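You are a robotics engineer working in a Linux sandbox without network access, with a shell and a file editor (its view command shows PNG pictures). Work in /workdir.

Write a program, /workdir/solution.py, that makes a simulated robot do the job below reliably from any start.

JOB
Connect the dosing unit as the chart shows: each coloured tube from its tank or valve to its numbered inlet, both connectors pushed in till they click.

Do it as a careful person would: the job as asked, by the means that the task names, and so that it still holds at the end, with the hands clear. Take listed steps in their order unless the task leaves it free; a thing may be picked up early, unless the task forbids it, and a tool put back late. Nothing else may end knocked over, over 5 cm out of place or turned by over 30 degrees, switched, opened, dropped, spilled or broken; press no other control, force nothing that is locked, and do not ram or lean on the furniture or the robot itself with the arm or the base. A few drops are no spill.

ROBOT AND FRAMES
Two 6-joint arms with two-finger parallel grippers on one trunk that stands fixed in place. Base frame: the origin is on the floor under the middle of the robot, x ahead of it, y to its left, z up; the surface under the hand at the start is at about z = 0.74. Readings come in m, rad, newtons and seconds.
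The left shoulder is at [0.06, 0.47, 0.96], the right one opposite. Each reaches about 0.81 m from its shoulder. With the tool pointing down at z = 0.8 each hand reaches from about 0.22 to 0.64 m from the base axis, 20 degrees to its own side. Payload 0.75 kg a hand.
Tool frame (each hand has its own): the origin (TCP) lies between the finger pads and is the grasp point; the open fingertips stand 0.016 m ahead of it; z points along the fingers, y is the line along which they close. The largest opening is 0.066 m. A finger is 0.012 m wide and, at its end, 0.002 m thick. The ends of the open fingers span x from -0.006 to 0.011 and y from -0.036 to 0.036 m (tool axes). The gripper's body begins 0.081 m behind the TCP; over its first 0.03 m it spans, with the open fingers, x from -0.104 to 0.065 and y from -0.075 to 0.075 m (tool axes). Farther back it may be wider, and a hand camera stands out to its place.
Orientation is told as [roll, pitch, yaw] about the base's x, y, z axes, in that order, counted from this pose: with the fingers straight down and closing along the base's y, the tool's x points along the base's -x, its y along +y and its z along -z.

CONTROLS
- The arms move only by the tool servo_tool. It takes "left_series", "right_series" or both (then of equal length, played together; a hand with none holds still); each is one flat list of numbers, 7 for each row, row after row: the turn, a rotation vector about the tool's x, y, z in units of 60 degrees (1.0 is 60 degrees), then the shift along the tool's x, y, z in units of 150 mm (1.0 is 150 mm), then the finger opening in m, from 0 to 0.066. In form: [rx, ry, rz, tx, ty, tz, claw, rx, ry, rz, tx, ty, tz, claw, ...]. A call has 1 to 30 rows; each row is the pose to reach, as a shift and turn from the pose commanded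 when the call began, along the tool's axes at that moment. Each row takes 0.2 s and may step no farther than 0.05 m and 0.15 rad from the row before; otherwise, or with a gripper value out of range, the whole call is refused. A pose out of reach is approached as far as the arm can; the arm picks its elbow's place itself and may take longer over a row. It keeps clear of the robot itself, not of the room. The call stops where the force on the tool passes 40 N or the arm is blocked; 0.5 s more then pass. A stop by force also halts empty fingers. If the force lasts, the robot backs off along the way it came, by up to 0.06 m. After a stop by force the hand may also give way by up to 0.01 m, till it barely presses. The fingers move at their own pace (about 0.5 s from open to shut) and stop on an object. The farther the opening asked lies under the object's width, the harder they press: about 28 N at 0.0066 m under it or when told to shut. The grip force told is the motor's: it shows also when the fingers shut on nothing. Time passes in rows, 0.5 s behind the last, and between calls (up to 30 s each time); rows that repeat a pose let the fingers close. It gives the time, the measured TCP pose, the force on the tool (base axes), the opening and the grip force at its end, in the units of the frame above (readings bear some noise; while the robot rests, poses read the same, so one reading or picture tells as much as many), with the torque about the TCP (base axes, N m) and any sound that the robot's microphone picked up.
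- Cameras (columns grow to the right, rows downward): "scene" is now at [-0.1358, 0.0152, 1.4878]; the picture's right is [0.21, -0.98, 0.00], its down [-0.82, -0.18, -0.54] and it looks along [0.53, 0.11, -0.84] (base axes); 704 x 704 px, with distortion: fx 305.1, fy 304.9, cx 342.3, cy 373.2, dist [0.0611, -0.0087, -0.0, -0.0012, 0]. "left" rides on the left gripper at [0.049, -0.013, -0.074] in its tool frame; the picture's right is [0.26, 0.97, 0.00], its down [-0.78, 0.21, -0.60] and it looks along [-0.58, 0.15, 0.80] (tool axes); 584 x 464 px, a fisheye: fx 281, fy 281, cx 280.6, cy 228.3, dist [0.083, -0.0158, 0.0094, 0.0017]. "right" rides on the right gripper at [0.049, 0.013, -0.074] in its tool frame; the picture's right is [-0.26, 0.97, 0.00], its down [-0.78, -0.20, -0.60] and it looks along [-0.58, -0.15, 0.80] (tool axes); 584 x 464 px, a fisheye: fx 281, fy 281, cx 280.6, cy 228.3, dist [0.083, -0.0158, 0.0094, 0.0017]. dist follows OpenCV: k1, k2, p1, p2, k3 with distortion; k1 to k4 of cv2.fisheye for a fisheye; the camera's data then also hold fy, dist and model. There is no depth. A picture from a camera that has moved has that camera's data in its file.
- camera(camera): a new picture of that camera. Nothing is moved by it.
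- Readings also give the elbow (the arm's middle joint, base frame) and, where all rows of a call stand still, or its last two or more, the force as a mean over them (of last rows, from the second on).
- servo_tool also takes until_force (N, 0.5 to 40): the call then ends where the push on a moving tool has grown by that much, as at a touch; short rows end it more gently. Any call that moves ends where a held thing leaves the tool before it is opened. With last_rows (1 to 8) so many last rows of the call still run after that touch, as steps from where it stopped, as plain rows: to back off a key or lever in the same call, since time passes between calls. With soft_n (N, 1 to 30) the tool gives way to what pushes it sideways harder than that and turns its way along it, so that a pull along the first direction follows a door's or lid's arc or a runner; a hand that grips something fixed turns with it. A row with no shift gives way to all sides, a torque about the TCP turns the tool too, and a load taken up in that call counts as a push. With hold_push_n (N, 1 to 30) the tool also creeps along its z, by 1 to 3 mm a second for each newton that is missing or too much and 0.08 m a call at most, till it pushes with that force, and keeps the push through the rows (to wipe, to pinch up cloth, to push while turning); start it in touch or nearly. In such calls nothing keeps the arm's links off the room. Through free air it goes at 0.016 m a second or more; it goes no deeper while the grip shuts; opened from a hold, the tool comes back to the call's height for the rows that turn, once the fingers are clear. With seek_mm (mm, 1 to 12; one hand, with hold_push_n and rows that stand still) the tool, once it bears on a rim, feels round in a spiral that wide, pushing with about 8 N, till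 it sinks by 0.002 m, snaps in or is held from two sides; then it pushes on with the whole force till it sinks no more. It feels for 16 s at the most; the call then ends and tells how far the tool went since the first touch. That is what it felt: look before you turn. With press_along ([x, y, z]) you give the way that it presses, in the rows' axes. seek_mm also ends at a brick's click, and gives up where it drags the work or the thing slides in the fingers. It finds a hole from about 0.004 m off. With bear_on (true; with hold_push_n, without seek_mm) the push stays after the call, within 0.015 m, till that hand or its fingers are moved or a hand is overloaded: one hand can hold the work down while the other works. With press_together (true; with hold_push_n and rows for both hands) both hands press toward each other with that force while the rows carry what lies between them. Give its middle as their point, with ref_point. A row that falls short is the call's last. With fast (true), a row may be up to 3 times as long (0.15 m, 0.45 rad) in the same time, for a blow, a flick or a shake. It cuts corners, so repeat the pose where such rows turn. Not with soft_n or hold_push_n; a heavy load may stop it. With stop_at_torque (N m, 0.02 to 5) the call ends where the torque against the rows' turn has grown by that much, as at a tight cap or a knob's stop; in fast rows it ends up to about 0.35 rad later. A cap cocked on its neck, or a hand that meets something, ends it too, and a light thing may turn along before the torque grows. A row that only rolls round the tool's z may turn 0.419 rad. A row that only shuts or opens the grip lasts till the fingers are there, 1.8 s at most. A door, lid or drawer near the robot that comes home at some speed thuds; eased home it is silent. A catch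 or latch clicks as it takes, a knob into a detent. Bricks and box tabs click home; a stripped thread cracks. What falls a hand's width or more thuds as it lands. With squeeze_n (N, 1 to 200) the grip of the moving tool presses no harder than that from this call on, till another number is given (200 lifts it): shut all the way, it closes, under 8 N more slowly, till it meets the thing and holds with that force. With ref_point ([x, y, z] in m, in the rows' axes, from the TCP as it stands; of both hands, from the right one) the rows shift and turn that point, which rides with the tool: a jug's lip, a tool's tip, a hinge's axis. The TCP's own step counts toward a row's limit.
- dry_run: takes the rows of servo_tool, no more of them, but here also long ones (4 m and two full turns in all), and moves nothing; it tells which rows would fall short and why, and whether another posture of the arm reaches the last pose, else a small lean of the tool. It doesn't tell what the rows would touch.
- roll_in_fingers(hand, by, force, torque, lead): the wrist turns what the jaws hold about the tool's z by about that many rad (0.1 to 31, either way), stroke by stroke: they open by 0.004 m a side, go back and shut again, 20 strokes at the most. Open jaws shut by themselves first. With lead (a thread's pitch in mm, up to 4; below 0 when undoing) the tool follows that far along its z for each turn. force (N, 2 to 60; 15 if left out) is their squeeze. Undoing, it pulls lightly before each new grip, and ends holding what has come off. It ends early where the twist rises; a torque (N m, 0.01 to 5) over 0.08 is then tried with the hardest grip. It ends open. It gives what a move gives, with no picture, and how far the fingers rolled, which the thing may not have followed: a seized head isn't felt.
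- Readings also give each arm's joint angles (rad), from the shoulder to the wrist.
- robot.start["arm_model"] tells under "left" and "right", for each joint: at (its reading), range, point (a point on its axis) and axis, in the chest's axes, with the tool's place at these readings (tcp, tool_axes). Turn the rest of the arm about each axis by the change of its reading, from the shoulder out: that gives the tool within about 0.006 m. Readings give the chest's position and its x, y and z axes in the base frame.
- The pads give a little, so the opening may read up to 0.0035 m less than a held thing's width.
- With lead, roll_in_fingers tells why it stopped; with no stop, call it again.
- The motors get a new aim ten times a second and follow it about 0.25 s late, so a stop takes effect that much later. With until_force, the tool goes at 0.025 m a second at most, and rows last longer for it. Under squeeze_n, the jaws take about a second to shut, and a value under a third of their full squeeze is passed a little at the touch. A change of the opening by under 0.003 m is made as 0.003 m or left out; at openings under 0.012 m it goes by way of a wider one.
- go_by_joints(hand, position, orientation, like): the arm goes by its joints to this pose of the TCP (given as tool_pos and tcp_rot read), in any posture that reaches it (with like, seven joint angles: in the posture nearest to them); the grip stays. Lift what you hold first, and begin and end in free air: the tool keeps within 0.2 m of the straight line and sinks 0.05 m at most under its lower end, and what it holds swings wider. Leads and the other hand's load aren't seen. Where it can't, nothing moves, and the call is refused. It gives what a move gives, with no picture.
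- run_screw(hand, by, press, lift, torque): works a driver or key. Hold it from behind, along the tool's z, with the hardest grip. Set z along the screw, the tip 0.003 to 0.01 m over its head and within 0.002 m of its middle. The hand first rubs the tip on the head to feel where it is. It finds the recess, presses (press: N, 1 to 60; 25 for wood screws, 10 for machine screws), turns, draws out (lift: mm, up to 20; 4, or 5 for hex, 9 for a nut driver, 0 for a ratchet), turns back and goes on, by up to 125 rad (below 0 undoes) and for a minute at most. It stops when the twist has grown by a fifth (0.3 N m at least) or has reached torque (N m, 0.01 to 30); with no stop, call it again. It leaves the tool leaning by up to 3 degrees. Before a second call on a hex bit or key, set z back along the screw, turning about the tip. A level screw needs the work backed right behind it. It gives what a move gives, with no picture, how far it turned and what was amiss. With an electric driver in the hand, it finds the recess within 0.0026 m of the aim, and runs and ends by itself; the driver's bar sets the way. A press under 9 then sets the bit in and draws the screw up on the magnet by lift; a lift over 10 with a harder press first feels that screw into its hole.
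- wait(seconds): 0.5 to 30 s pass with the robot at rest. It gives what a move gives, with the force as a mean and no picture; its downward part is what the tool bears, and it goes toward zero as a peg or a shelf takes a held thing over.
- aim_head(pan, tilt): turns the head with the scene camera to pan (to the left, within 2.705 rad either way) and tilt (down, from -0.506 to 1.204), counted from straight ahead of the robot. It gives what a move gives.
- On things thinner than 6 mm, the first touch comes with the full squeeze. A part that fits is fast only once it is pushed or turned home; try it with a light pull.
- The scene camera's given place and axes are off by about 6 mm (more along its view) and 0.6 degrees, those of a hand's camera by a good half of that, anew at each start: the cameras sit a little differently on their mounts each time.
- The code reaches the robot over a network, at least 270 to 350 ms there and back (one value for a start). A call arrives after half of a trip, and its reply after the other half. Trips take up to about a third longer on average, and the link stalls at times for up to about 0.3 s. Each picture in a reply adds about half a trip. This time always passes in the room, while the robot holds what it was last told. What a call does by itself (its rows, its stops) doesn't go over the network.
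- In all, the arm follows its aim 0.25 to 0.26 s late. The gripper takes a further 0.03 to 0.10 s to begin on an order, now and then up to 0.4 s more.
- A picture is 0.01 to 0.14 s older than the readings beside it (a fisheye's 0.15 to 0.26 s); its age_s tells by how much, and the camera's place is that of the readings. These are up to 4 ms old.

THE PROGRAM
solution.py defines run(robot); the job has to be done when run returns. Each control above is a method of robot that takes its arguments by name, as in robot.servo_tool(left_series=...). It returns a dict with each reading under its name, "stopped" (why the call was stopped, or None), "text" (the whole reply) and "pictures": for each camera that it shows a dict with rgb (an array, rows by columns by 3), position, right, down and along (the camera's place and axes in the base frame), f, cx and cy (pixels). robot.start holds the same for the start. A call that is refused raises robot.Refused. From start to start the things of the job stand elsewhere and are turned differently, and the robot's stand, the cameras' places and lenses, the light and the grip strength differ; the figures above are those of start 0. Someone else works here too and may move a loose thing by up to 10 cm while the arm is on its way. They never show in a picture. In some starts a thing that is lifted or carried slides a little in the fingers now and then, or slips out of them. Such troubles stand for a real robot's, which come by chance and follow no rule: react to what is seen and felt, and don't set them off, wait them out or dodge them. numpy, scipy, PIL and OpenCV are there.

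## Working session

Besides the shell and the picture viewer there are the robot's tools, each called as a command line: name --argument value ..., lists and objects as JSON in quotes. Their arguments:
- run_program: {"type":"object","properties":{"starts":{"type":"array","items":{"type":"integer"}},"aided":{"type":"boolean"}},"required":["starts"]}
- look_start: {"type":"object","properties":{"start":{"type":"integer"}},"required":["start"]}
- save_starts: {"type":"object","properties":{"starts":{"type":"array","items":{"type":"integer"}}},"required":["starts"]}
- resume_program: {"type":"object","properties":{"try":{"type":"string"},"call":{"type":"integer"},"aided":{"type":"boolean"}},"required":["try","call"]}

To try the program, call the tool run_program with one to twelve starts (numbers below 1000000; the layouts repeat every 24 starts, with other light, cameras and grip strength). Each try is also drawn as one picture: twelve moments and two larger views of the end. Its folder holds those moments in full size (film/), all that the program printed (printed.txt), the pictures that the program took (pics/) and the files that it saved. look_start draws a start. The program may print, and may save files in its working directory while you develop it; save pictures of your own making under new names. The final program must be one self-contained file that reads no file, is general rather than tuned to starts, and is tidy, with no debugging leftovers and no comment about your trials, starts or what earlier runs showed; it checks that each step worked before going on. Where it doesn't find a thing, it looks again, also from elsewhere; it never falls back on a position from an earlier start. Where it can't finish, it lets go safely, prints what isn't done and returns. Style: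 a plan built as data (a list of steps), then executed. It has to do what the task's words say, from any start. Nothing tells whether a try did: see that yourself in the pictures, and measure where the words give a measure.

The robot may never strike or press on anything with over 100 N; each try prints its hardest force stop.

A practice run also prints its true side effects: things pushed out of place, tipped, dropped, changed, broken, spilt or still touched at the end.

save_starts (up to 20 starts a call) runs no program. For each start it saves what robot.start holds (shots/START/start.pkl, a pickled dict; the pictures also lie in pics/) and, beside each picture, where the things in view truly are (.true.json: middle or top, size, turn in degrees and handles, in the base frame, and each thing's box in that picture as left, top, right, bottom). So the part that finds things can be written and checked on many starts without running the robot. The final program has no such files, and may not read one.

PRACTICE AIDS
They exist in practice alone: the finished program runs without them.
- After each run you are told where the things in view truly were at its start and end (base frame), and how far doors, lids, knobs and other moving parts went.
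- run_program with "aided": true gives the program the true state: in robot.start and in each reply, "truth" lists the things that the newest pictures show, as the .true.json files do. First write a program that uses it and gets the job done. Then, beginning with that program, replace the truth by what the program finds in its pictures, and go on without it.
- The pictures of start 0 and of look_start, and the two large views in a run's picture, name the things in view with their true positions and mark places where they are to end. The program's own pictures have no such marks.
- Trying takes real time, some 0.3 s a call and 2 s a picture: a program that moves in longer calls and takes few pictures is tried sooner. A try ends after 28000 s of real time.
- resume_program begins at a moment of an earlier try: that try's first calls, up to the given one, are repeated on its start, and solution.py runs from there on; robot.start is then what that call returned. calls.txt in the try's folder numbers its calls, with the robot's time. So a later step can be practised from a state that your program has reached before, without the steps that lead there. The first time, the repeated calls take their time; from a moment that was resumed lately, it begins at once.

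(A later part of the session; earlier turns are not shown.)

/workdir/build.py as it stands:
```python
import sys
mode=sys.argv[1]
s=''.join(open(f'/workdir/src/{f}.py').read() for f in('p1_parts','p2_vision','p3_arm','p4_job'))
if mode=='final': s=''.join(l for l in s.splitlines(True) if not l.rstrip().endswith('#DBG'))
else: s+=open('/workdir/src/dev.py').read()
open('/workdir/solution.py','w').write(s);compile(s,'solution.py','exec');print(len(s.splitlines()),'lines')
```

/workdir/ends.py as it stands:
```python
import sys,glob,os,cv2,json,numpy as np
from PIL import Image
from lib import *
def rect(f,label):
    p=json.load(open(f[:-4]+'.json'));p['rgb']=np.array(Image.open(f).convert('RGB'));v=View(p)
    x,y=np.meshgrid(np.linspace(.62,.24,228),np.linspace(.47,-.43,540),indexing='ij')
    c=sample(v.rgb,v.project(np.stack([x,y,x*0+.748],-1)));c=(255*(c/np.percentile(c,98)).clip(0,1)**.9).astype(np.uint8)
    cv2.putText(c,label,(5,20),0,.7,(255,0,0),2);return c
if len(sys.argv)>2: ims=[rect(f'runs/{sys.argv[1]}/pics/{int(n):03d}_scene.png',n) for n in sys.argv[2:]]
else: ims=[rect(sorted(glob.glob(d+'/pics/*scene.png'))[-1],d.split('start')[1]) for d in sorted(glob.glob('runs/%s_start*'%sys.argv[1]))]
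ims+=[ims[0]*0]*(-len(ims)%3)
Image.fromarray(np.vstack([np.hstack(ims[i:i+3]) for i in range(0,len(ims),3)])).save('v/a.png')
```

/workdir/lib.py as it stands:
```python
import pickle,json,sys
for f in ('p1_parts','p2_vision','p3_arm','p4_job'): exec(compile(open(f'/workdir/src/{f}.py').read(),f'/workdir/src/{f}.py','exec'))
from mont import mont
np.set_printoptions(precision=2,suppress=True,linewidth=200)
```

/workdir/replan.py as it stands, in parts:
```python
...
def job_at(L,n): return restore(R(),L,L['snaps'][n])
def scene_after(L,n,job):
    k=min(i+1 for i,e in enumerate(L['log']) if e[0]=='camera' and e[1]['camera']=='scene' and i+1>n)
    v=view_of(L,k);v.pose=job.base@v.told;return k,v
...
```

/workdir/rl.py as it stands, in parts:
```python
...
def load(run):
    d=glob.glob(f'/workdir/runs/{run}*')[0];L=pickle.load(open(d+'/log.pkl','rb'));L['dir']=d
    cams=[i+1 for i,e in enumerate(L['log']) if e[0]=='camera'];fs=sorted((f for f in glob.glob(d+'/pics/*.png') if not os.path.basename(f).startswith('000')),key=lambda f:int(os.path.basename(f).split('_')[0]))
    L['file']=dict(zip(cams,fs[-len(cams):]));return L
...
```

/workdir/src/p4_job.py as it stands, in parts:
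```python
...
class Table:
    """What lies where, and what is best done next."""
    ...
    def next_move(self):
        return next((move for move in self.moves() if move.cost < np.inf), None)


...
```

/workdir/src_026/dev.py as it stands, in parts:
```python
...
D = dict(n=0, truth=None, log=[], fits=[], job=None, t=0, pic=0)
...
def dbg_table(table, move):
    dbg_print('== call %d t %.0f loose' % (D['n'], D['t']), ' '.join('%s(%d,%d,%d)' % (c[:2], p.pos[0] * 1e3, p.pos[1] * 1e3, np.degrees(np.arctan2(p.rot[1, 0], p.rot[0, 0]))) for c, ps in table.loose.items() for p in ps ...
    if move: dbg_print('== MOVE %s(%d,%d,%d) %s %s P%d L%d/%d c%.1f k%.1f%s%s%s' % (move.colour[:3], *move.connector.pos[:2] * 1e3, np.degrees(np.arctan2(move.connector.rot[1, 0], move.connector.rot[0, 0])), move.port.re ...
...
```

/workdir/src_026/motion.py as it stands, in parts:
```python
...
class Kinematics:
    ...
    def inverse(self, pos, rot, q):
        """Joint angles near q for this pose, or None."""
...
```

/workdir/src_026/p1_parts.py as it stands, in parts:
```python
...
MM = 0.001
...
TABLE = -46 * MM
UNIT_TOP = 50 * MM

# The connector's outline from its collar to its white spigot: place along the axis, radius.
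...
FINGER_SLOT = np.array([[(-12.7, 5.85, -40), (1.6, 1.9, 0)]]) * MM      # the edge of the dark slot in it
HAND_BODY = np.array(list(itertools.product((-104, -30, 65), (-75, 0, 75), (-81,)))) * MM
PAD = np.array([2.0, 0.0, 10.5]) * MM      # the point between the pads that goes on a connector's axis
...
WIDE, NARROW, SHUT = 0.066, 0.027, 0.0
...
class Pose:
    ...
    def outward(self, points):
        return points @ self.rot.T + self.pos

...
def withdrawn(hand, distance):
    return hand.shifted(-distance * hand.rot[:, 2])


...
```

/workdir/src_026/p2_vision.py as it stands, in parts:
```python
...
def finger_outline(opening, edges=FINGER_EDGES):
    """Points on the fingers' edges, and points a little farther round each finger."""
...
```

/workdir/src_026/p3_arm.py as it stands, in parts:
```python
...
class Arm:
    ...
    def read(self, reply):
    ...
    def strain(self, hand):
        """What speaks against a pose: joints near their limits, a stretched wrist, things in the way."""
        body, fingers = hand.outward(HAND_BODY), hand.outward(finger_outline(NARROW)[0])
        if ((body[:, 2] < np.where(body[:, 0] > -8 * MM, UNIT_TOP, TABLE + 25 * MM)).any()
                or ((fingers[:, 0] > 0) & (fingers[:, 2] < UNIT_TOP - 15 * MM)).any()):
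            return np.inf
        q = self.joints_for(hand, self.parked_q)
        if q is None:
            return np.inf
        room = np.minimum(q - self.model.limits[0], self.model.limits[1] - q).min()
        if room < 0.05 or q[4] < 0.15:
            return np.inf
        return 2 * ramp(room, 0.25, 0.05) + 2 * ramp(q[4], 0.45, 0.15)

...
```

View /workdir/v/b.png

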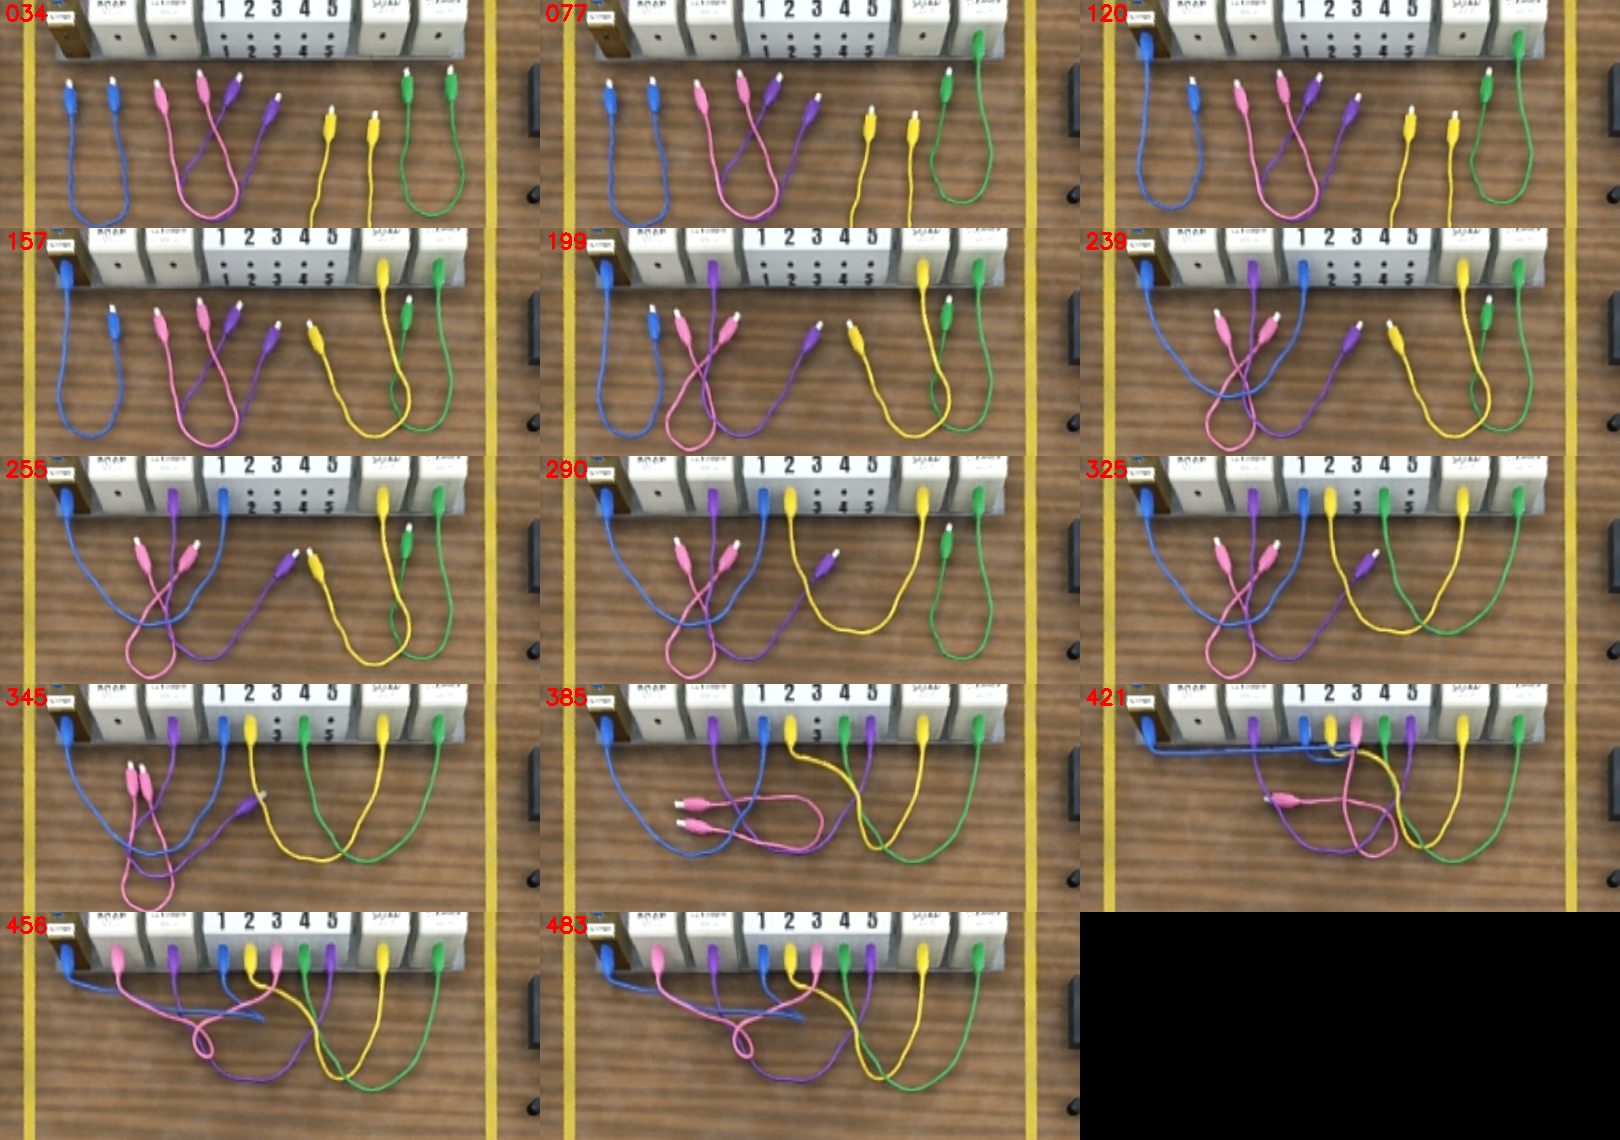

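View /workdir/v/a.png

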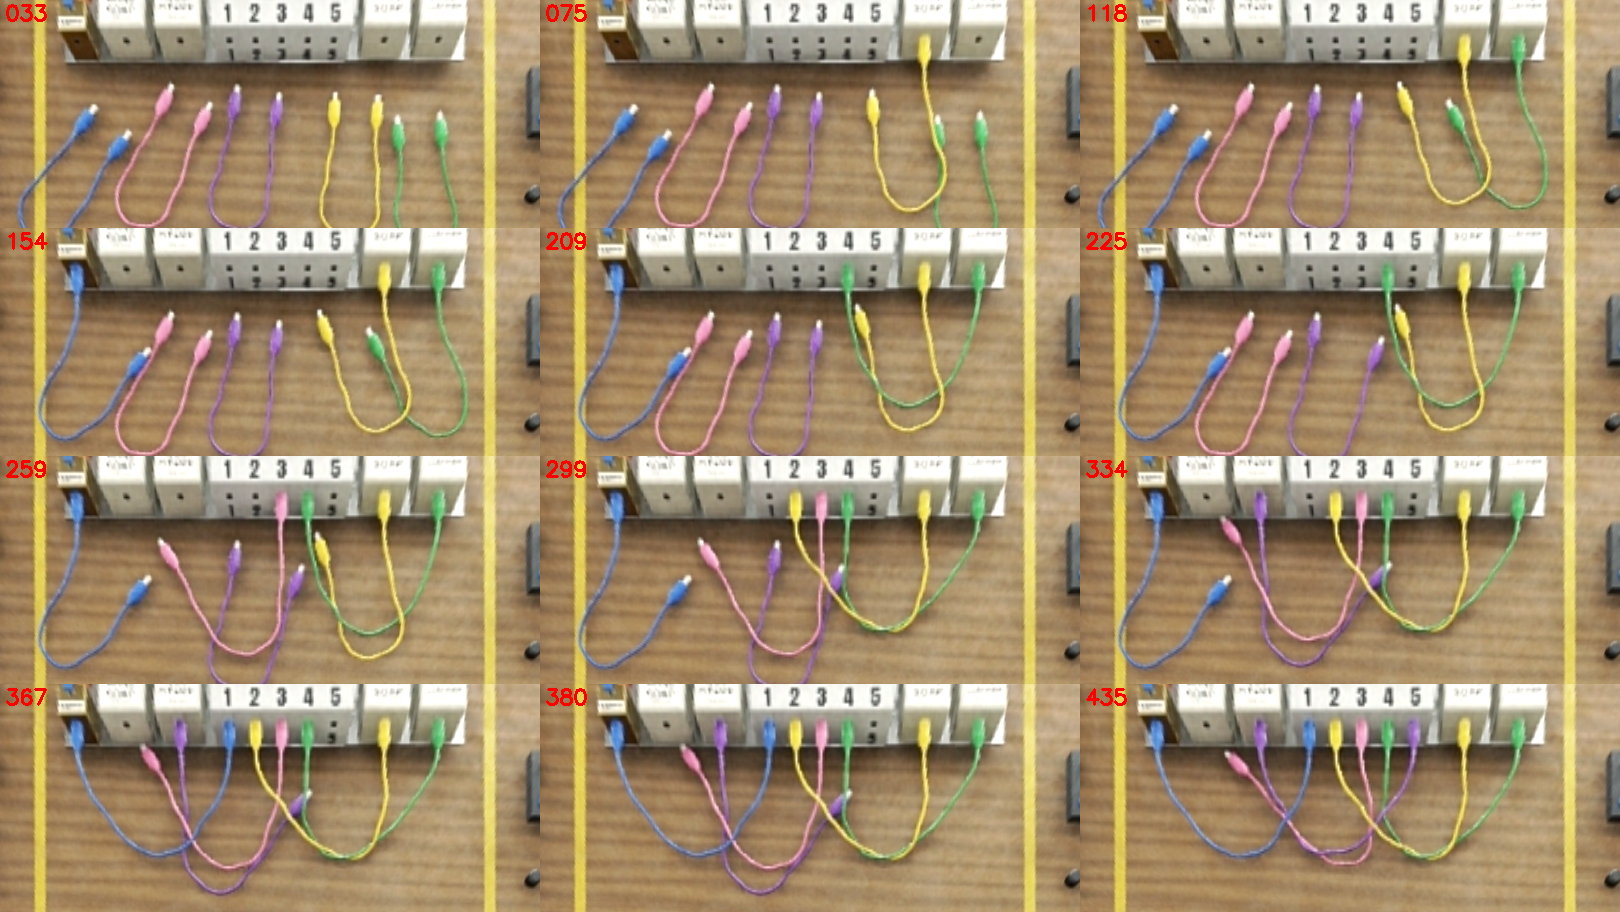

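```bash
cd /workdir && ls runs/026_start102/pics | grep png | awk -F_ '$1>=367 && $1<=440' | tr '\n' ' '; python - <<'E'
import glob,json,os,numpy as np,cv2
from PIL import Image
fs=[f for f in sorted(glob.glob('runs/026_start102/pics/*.png')) if 368<=int(os.path.basename(f)[:3])<=400 and 'scene' not in f][:9]
ims=[]
for f in fs:
    j=json.load(open(f[:-4]+'.json'));print(os.path.basename(f),j['position'],j['along'])
    im=np.array(Image.open(f).convert('RGB'));cv2.putText(im,os.path.basename(f),(5,20),0,.7,(255,0,0),2);ims.append(im)
ims+=[ims[0]*0]*(-len(ims)%3)
Image.fromarray(np.vstack([np.hstack(ims[i:i+3]) for i in range(0,len(ims),3)])).save('v/a.png')
E
sed -n 330,365p runs/026_start102/calls.txt | tr '\n' ';'
```

```text
367_scene.png 370_left.png 372_left.png 377_left.png 380_scene.png 383_right.png 389_right.png 391_right.png 393_right.png 395_right.png 400_right.png 402_right.png 404_right.png 412_right.png 414_right.png 416_right.png 432_right.png 435_scene.png 438_left.png 440_left.png 370_left.png [0.4422, 0.1716, 0.88] [0.5368, 0.5122, -0.6705]
372_left.png [0.454, 0.1837, 0.8567] [0.4708, 0.4207, -0.7755]
377_left.png [0.4525, 0.1832, 0.8958] [0.4814, 0.4086, -0.7754]
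383_right.png [0.3319, 0.039, 0.8771] [0.6256, -0.4831, -0.6126]
389_right.png [0.3684, 0.0145, 0.8531] [0.473, -0.4151, -0.7772]
391_right.png [0.3679, 0.0251, 0.834] [0.5307, -0.4501, -0.7181]
393_right.png [0.3594, 0.0365, 0.8242] [0.6332, -0.4685, -0.6161]
395_right.png [0.3608, 0.0399, 0.8227] [0.6558, -0.445, -0.6097]
400_right.png [0.3715, -0.0581, 0.8621] [0.8112, -0.124, -0.5714]
330 481.4 s servo_tool;331 482.8 s servo_tool;332 483.1 s camera;333 485.9 s servo_tool;334 486.2 s camera;335 488.4 s servo_tool;336 490.0 s servo_tool;337 491.2 s servo_tool;338 493.0 s servo_tool;339 493.3 s camera;340 494.7 s servo_tool;341 497.8 s servo_tool;342 498.1 s camera;343 503.2 s servo_tool;344 504.7 s servo_tool;345 505.0 s camera;346 508.7 s servo_tool;347 511.1 s servo_tool;348 512.6 s servo_tool;349 514.0 s servo_tool;350 515.2 s servo_tool;351 515.5 s camera;352 517.6 s servo_tool;353 517.9 s camera;354 520.7 s servo_tool;355 521.0 s camera;356 522.8 s servo_tool;357 523.1 s camera;358 524.7 s servo_tool;359 527.8 s servo_tool;360 530.6 s servo_tool;361 530.9 s camera;362 533.2 s servo_tool;363 533.5 s camera;364 535.4 s servo_tool;365 535.7 s camera;
```

View /workdir/v/a.png

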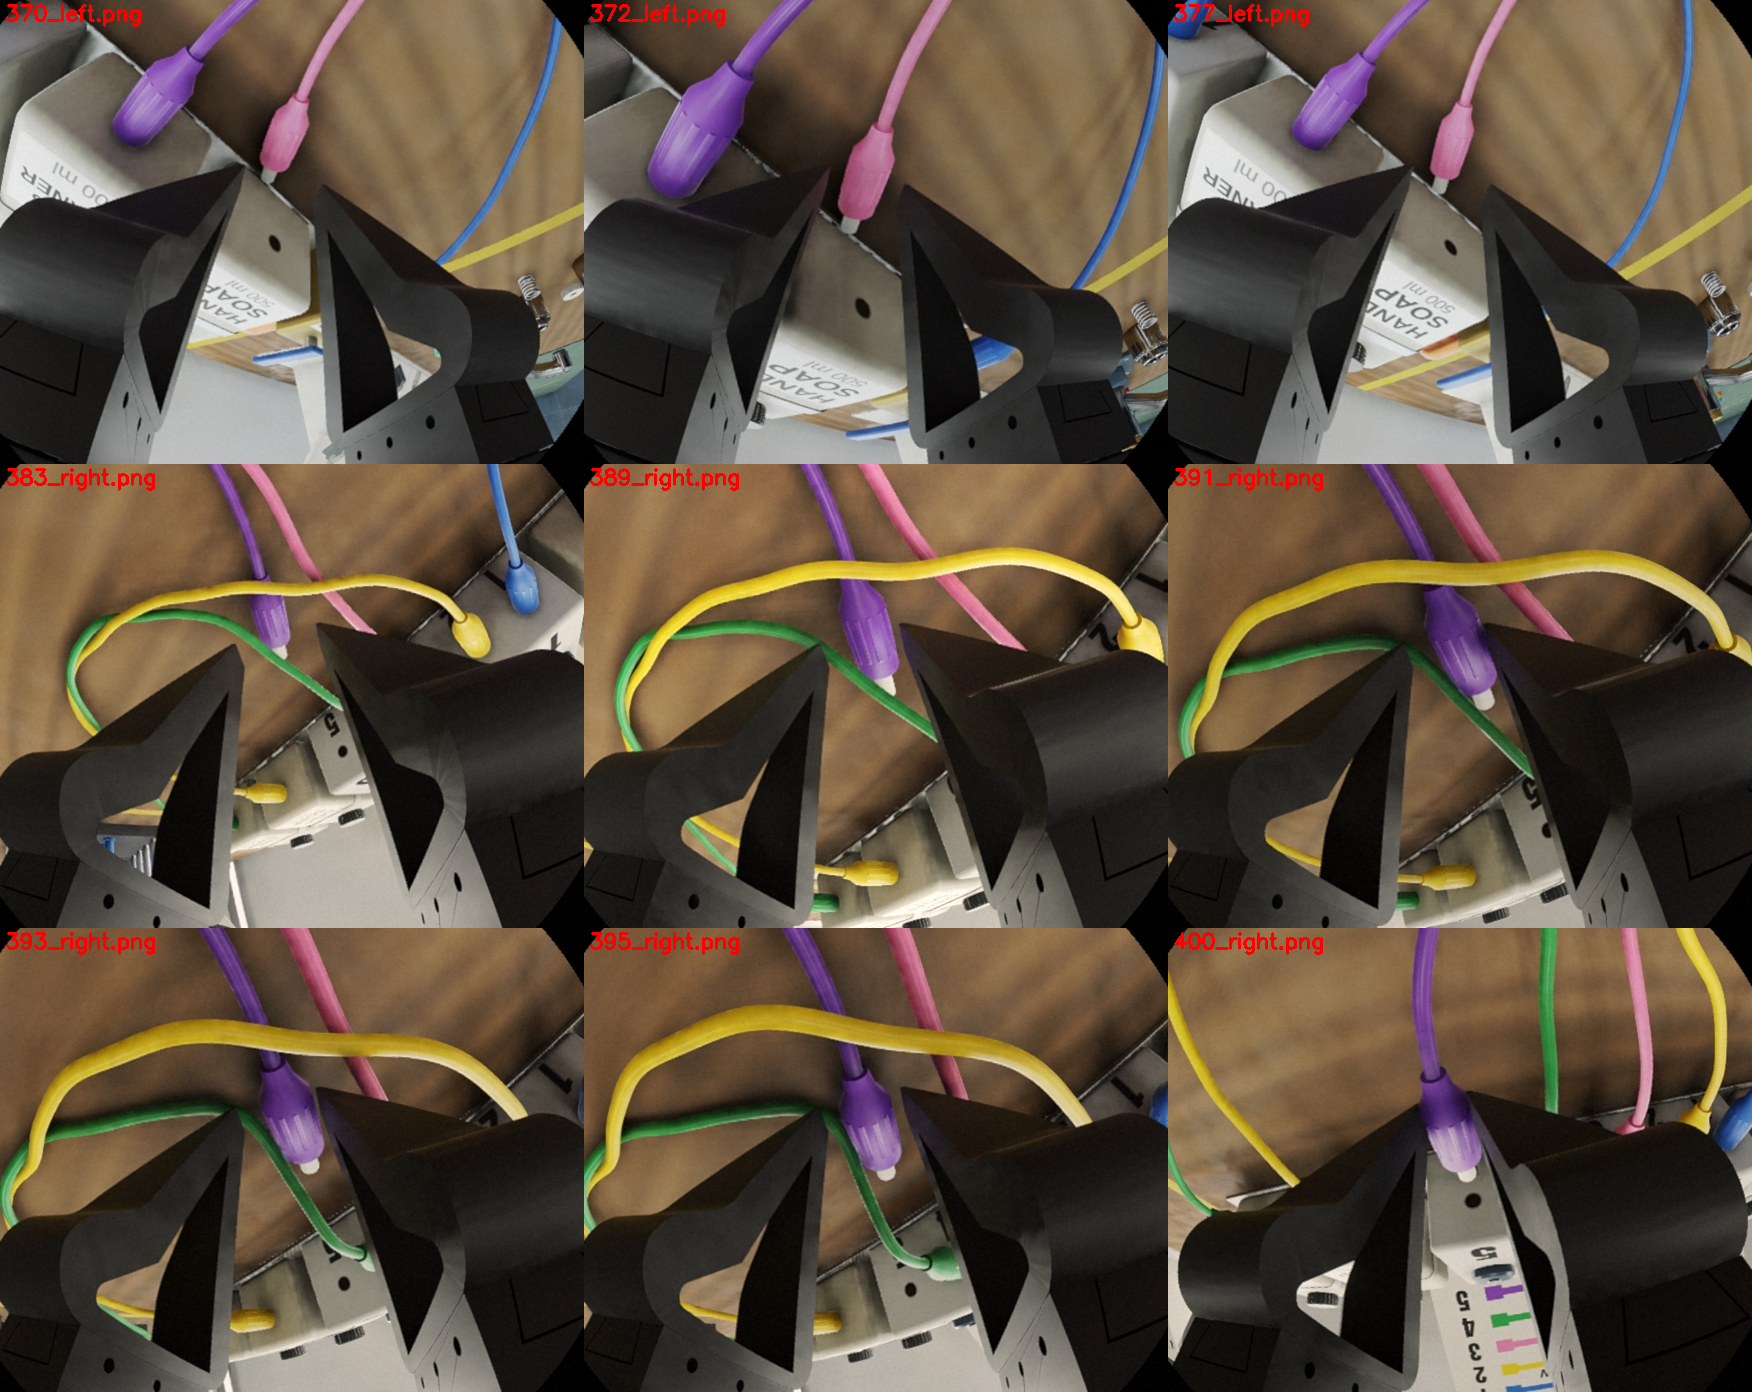

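```bash
cd /workdir && cat > t37.py <<'E'
from rl import *
def wedge(op=NARROW,front_out=1.0):
    up=np.arange(0,98,4)*MM
    pts=[]
    for s in(-1,1):
        for u in up:
            xf=-2.2*MM-0.364*u;xr=7.5*MM+0.203*u;yo=2.1*MM+0.436*u
            pts+=[(xf,s*(op/2+0.1*u),16*MM-u),(xf,s*(op/2+yo*front_out),16*MM-u),(xr,s*(op/2+yo),16*MM-u)]
    return np.array(pts)
def pen(hand,W):
    p=hand.outward(W);d=np.minimum(p[:,0],0.028-p[:,2]);i=d.argmax();return d[i]*1e3,W[i]*1e3,p[i]*1e3
if __name__=='__main__':
    j=json.load(open('runs/026_start102/pics/372_left.json'));j0=json.load(open('runs/026_start102/pics/370_left.json'))
    cam=Pose(np.array(j['position']),np.array([j['right'],j['down'],j['along']]).T)
    mount=Pose(np.array([.049,-.013,-.074]),np.array([[.26,.97,0],[-.78,.21,-.6],[-.58,.15,.8]]).T)
    hand=cam@mount.inverse();hand.pos-=np.array([.5259,.005,.7856]);print(hand.pos*1e3,hand.rot)
    for k in(0,10,19):print(k,pen(withdrawn(hand,-k*MM),wedge()),pen(withdrawn(hand,-k*MM),wedge(front_out=0.3))[0])
    out=[]
    for d in sorted(glob.glob('runs/02[1-5]_start*')):
        L=pickle.load(open(d+'/log.pkl','rb'))
        for f in L['fits']:
            if f['tag']!='sight':continue
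            h=Pose(*f['hand']);a=pen(h,wedge());e=L['log'][f['n']-2][2]
            nxt=L['log'][f['n']][2] if f['n']<len(L['log']) else {}
            if a[0]>-6 or 'force' in str(nxt.get('stopped')): out.append((a[0],os.path.basename(d),f['n'],a[1].round(),a[2].round(),round(pen(h,wedge(front_out=.3))[0]),e.get(f['side']+'_wrist_force'),str(nxt.get('stopped'))[:30]))
    for o in sorted(out,key=lambda o:-o[0]):print('%.1f'%o[0],*o[1:])
E
python t37.py
```

```text
[-31.48 214.35  -0.53] [[-0.87 -0.5   0.06]
 [-0.5   0.87 -0.  ]
 [-0.05 -0.02 -1.  ]]
0 (np.float64(-1.1880526639999993), array([-18.22, -34.78, -28.  ]), array([  0.17, 193.17,  29.19])) -5.950211634000009
10 (np.float64(2.64233727199999), array([-19.67, -36.53, -32.  ]), array([  2.64, 192.37,  23.31])) -3.102637149200005
19 (np.float64(5.451231063999997), array([-22.58, -40.02, -40.  ]), array([  6.98, 190.78,  22.55])) -0.9651967300000133
4.7 024_start50 201 [-24. -42. -44.] [  5. 206.  22.] -7 [0.3, -7.7, 1.6] None
4.7 024_start50 203 [-24. -42. -44.] [  5. 206.  22.] -7 [-5.4, -2.1, 0.0] None
4.6 024_start50 199 [-23. -40. -40.] [  5. 206.  20.] -5 [-3.8, -1.9, 1.4] None
1.7 022_start26 336 [-24. -42. -44.] [  2. 204.  22.] -10 [-4.2, 4.0, 2.3] None
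1.3 021_start9 402 [-24.  42. -44.] [   1. -194.   25.] -13 [-4.0, -2.1, 1.6] None
0.5 024_start50 197 [-18. -35. -28.] [  0. 213.  27.] -8 [0.1, -2.4, 1.7] None
-0.4 025_start57 360 [-23.  40. -40.] [  -0. -166.   26.] -12 [-7.4, -3.3, 5.4] None
-1.7 024_start49 249 [-25.  44. -48.] [  -2. -214.   26.] -8 [-3.5, -1.8, 1.0] None
-2.1 024_start52 238 [-28.  47. -56.] [-2. -7. 27.] -9 [-3.9, -4.0, 3.7] None
-2.5 024_start49 253 [-27.  45. -52.] [  -3. -215.   27.] -9 [2.3, 1.2, -2.5] None
-2.6 024_start49 251 [-27.  45. -52.] [  -3. -214.   27.] -9 [4.3, 3.0, -0.9] None
-52.9 025_start56 443 [ -2. -16.  16.] [-53. -57. -32.] -53 [-11.4, 9.2, 21.5] stopped in row 1 (left hand): 
-59.8 021_start8 352 [ -2. -16.  16.] [ -60. -176.  -35.] -60 [-14.7, -11.0, 21.8] stopped in row 1 (right hand):
-70.2 021_start8 187 [-37.  57. -80.] [-70. -71.  78.] -87 [-11.6, -8.8, 29.0] stopped in row 1 (right hand):
-94.6 021_start8 293 [-37.  57. -80.] [ -95. -132.   66.] -97 [-11.9, -10.8, 30.5] stopped in row 1 (right hand):
-99.6 021_start8 207 [-2. 16. 16.] [-100. -168.  -35.] -100 [-14.9, -12.1, 23.8] stopped in row 1 (right hand):
-100.6 021_start8 36 [-37.  57. -80.] [-101. -199.   66.] -102 [-19.4, -14.0, 29.0] stopped in row 2 (right hand):
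```

```bash
cd /workdir && python - <<'E'
def sub(f,a,b):
    s=open(f).read(); assert s.count(a)==1,(f,a,s.count(a)); open(f,'w').write(s.replace(a,b))
A='src/p3_arm.py';P='src/p1_parts.py'
sub(P,'''HAND_BODY =''','''FINGER_CORNERS = np.vstack([np.linspace((tip, 15.6 * side, 16), (root, 58 * side, -81), 25)
                            for tip, root in ((-2.2, -37.5), (7.5, 27)) for side in (-1, 1)]) * MM
HAND_BODY =''')
sub(P,'''UNIT_TOP = 50 * MM
''','''TANK_TOP, UNIT_TOP = 30 * MM, 50 * MM
''')
sub(A,"hand.outward(finger_outline(NARROW)[0])","hand.outward(FINGER_CORNERS)")
sub(A,"fingers[:, 2] < UNIT_TOP - 15 * MM","fingers[:, 2] < TANK_TOP")
E
cat > t38.py <<'E'
from replan import *
import glob
NEW=(FINGER_CORNERS,TANK_TOP);OLD=(finger_outline(NARROW)[0],35*MM)
import lib
def plan(job,v,mode):
    lib.FINGER_CORNERS,lib.TANK_TOP=mode
    t=Table(job,v);D['out']=[];dbg_table(t,t.next_move());return ' '.join(o[8:] for o in D['out'][1:])
tot=0
for d in sys.argv[1:]:
    run=os.path.basename(d);L=load(run)
    for n in L['snaps']:
        job=job_at(L,n)
        if len(job.filled)>9: continue
        k,v=scene_after(L,n,job)
        t=Table(job,v)
        if not any(p.pos[0]>-0.05 for ps in t.loose.values() for p in ps): continue
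        a=plan(job,scene_after(L,n,job)[1],OLD);b=plan(job,scene_after(L,n,job)[1],NEW);tot+=1
        if a!=b: print(run,k,a,' -> ',b,flush=True)
print(tot)
E
(timeout 570 python t38.py runs/024_start50 runs/022_start26 runs/021_start9 runs/024_start49 runs/025_start61 > v/t35a.txt 2>&1 &) ; timeout 570 python t38.py runs/025_start57 runs/024_start52 runs/023_start28 runs/023_start40 runs/025_start60 > v/t35b.txt 2>&1; sleep 8; cat v/t35a.txt v/t35b.txt
```

```text
024_start50 192 pin(-21,240,48) HAND  l P18 L0/0 c0.1 k0.0  ->  pin(-21,240,48) HAND  l P24 L-10/0 c0.4 k0.0
022_start26 329 pin(-27,235,36) HAND  l P18 L0/0 c0.9 k0.0  ->  pin(-27,235,36) HAND  l P24 L0/0 c0.9 k0.0
025_start57 353 yel(-18,-192,-36) DISH  r P18 L10/0 c1.3 k0.9  ->  yel(-18,-192,-36) DISH  r P24 L10/0 c1.5 k1.0
25
```

```bash
cd /workdir && python build.py final && python lint.py && awk 'length>120' solution.py && cp solution.py final_027.py && cp -r src src_027
```

```text
1552 lines
once: ['__matmul__', 'run']
attrs never read set()
undefined set()
```

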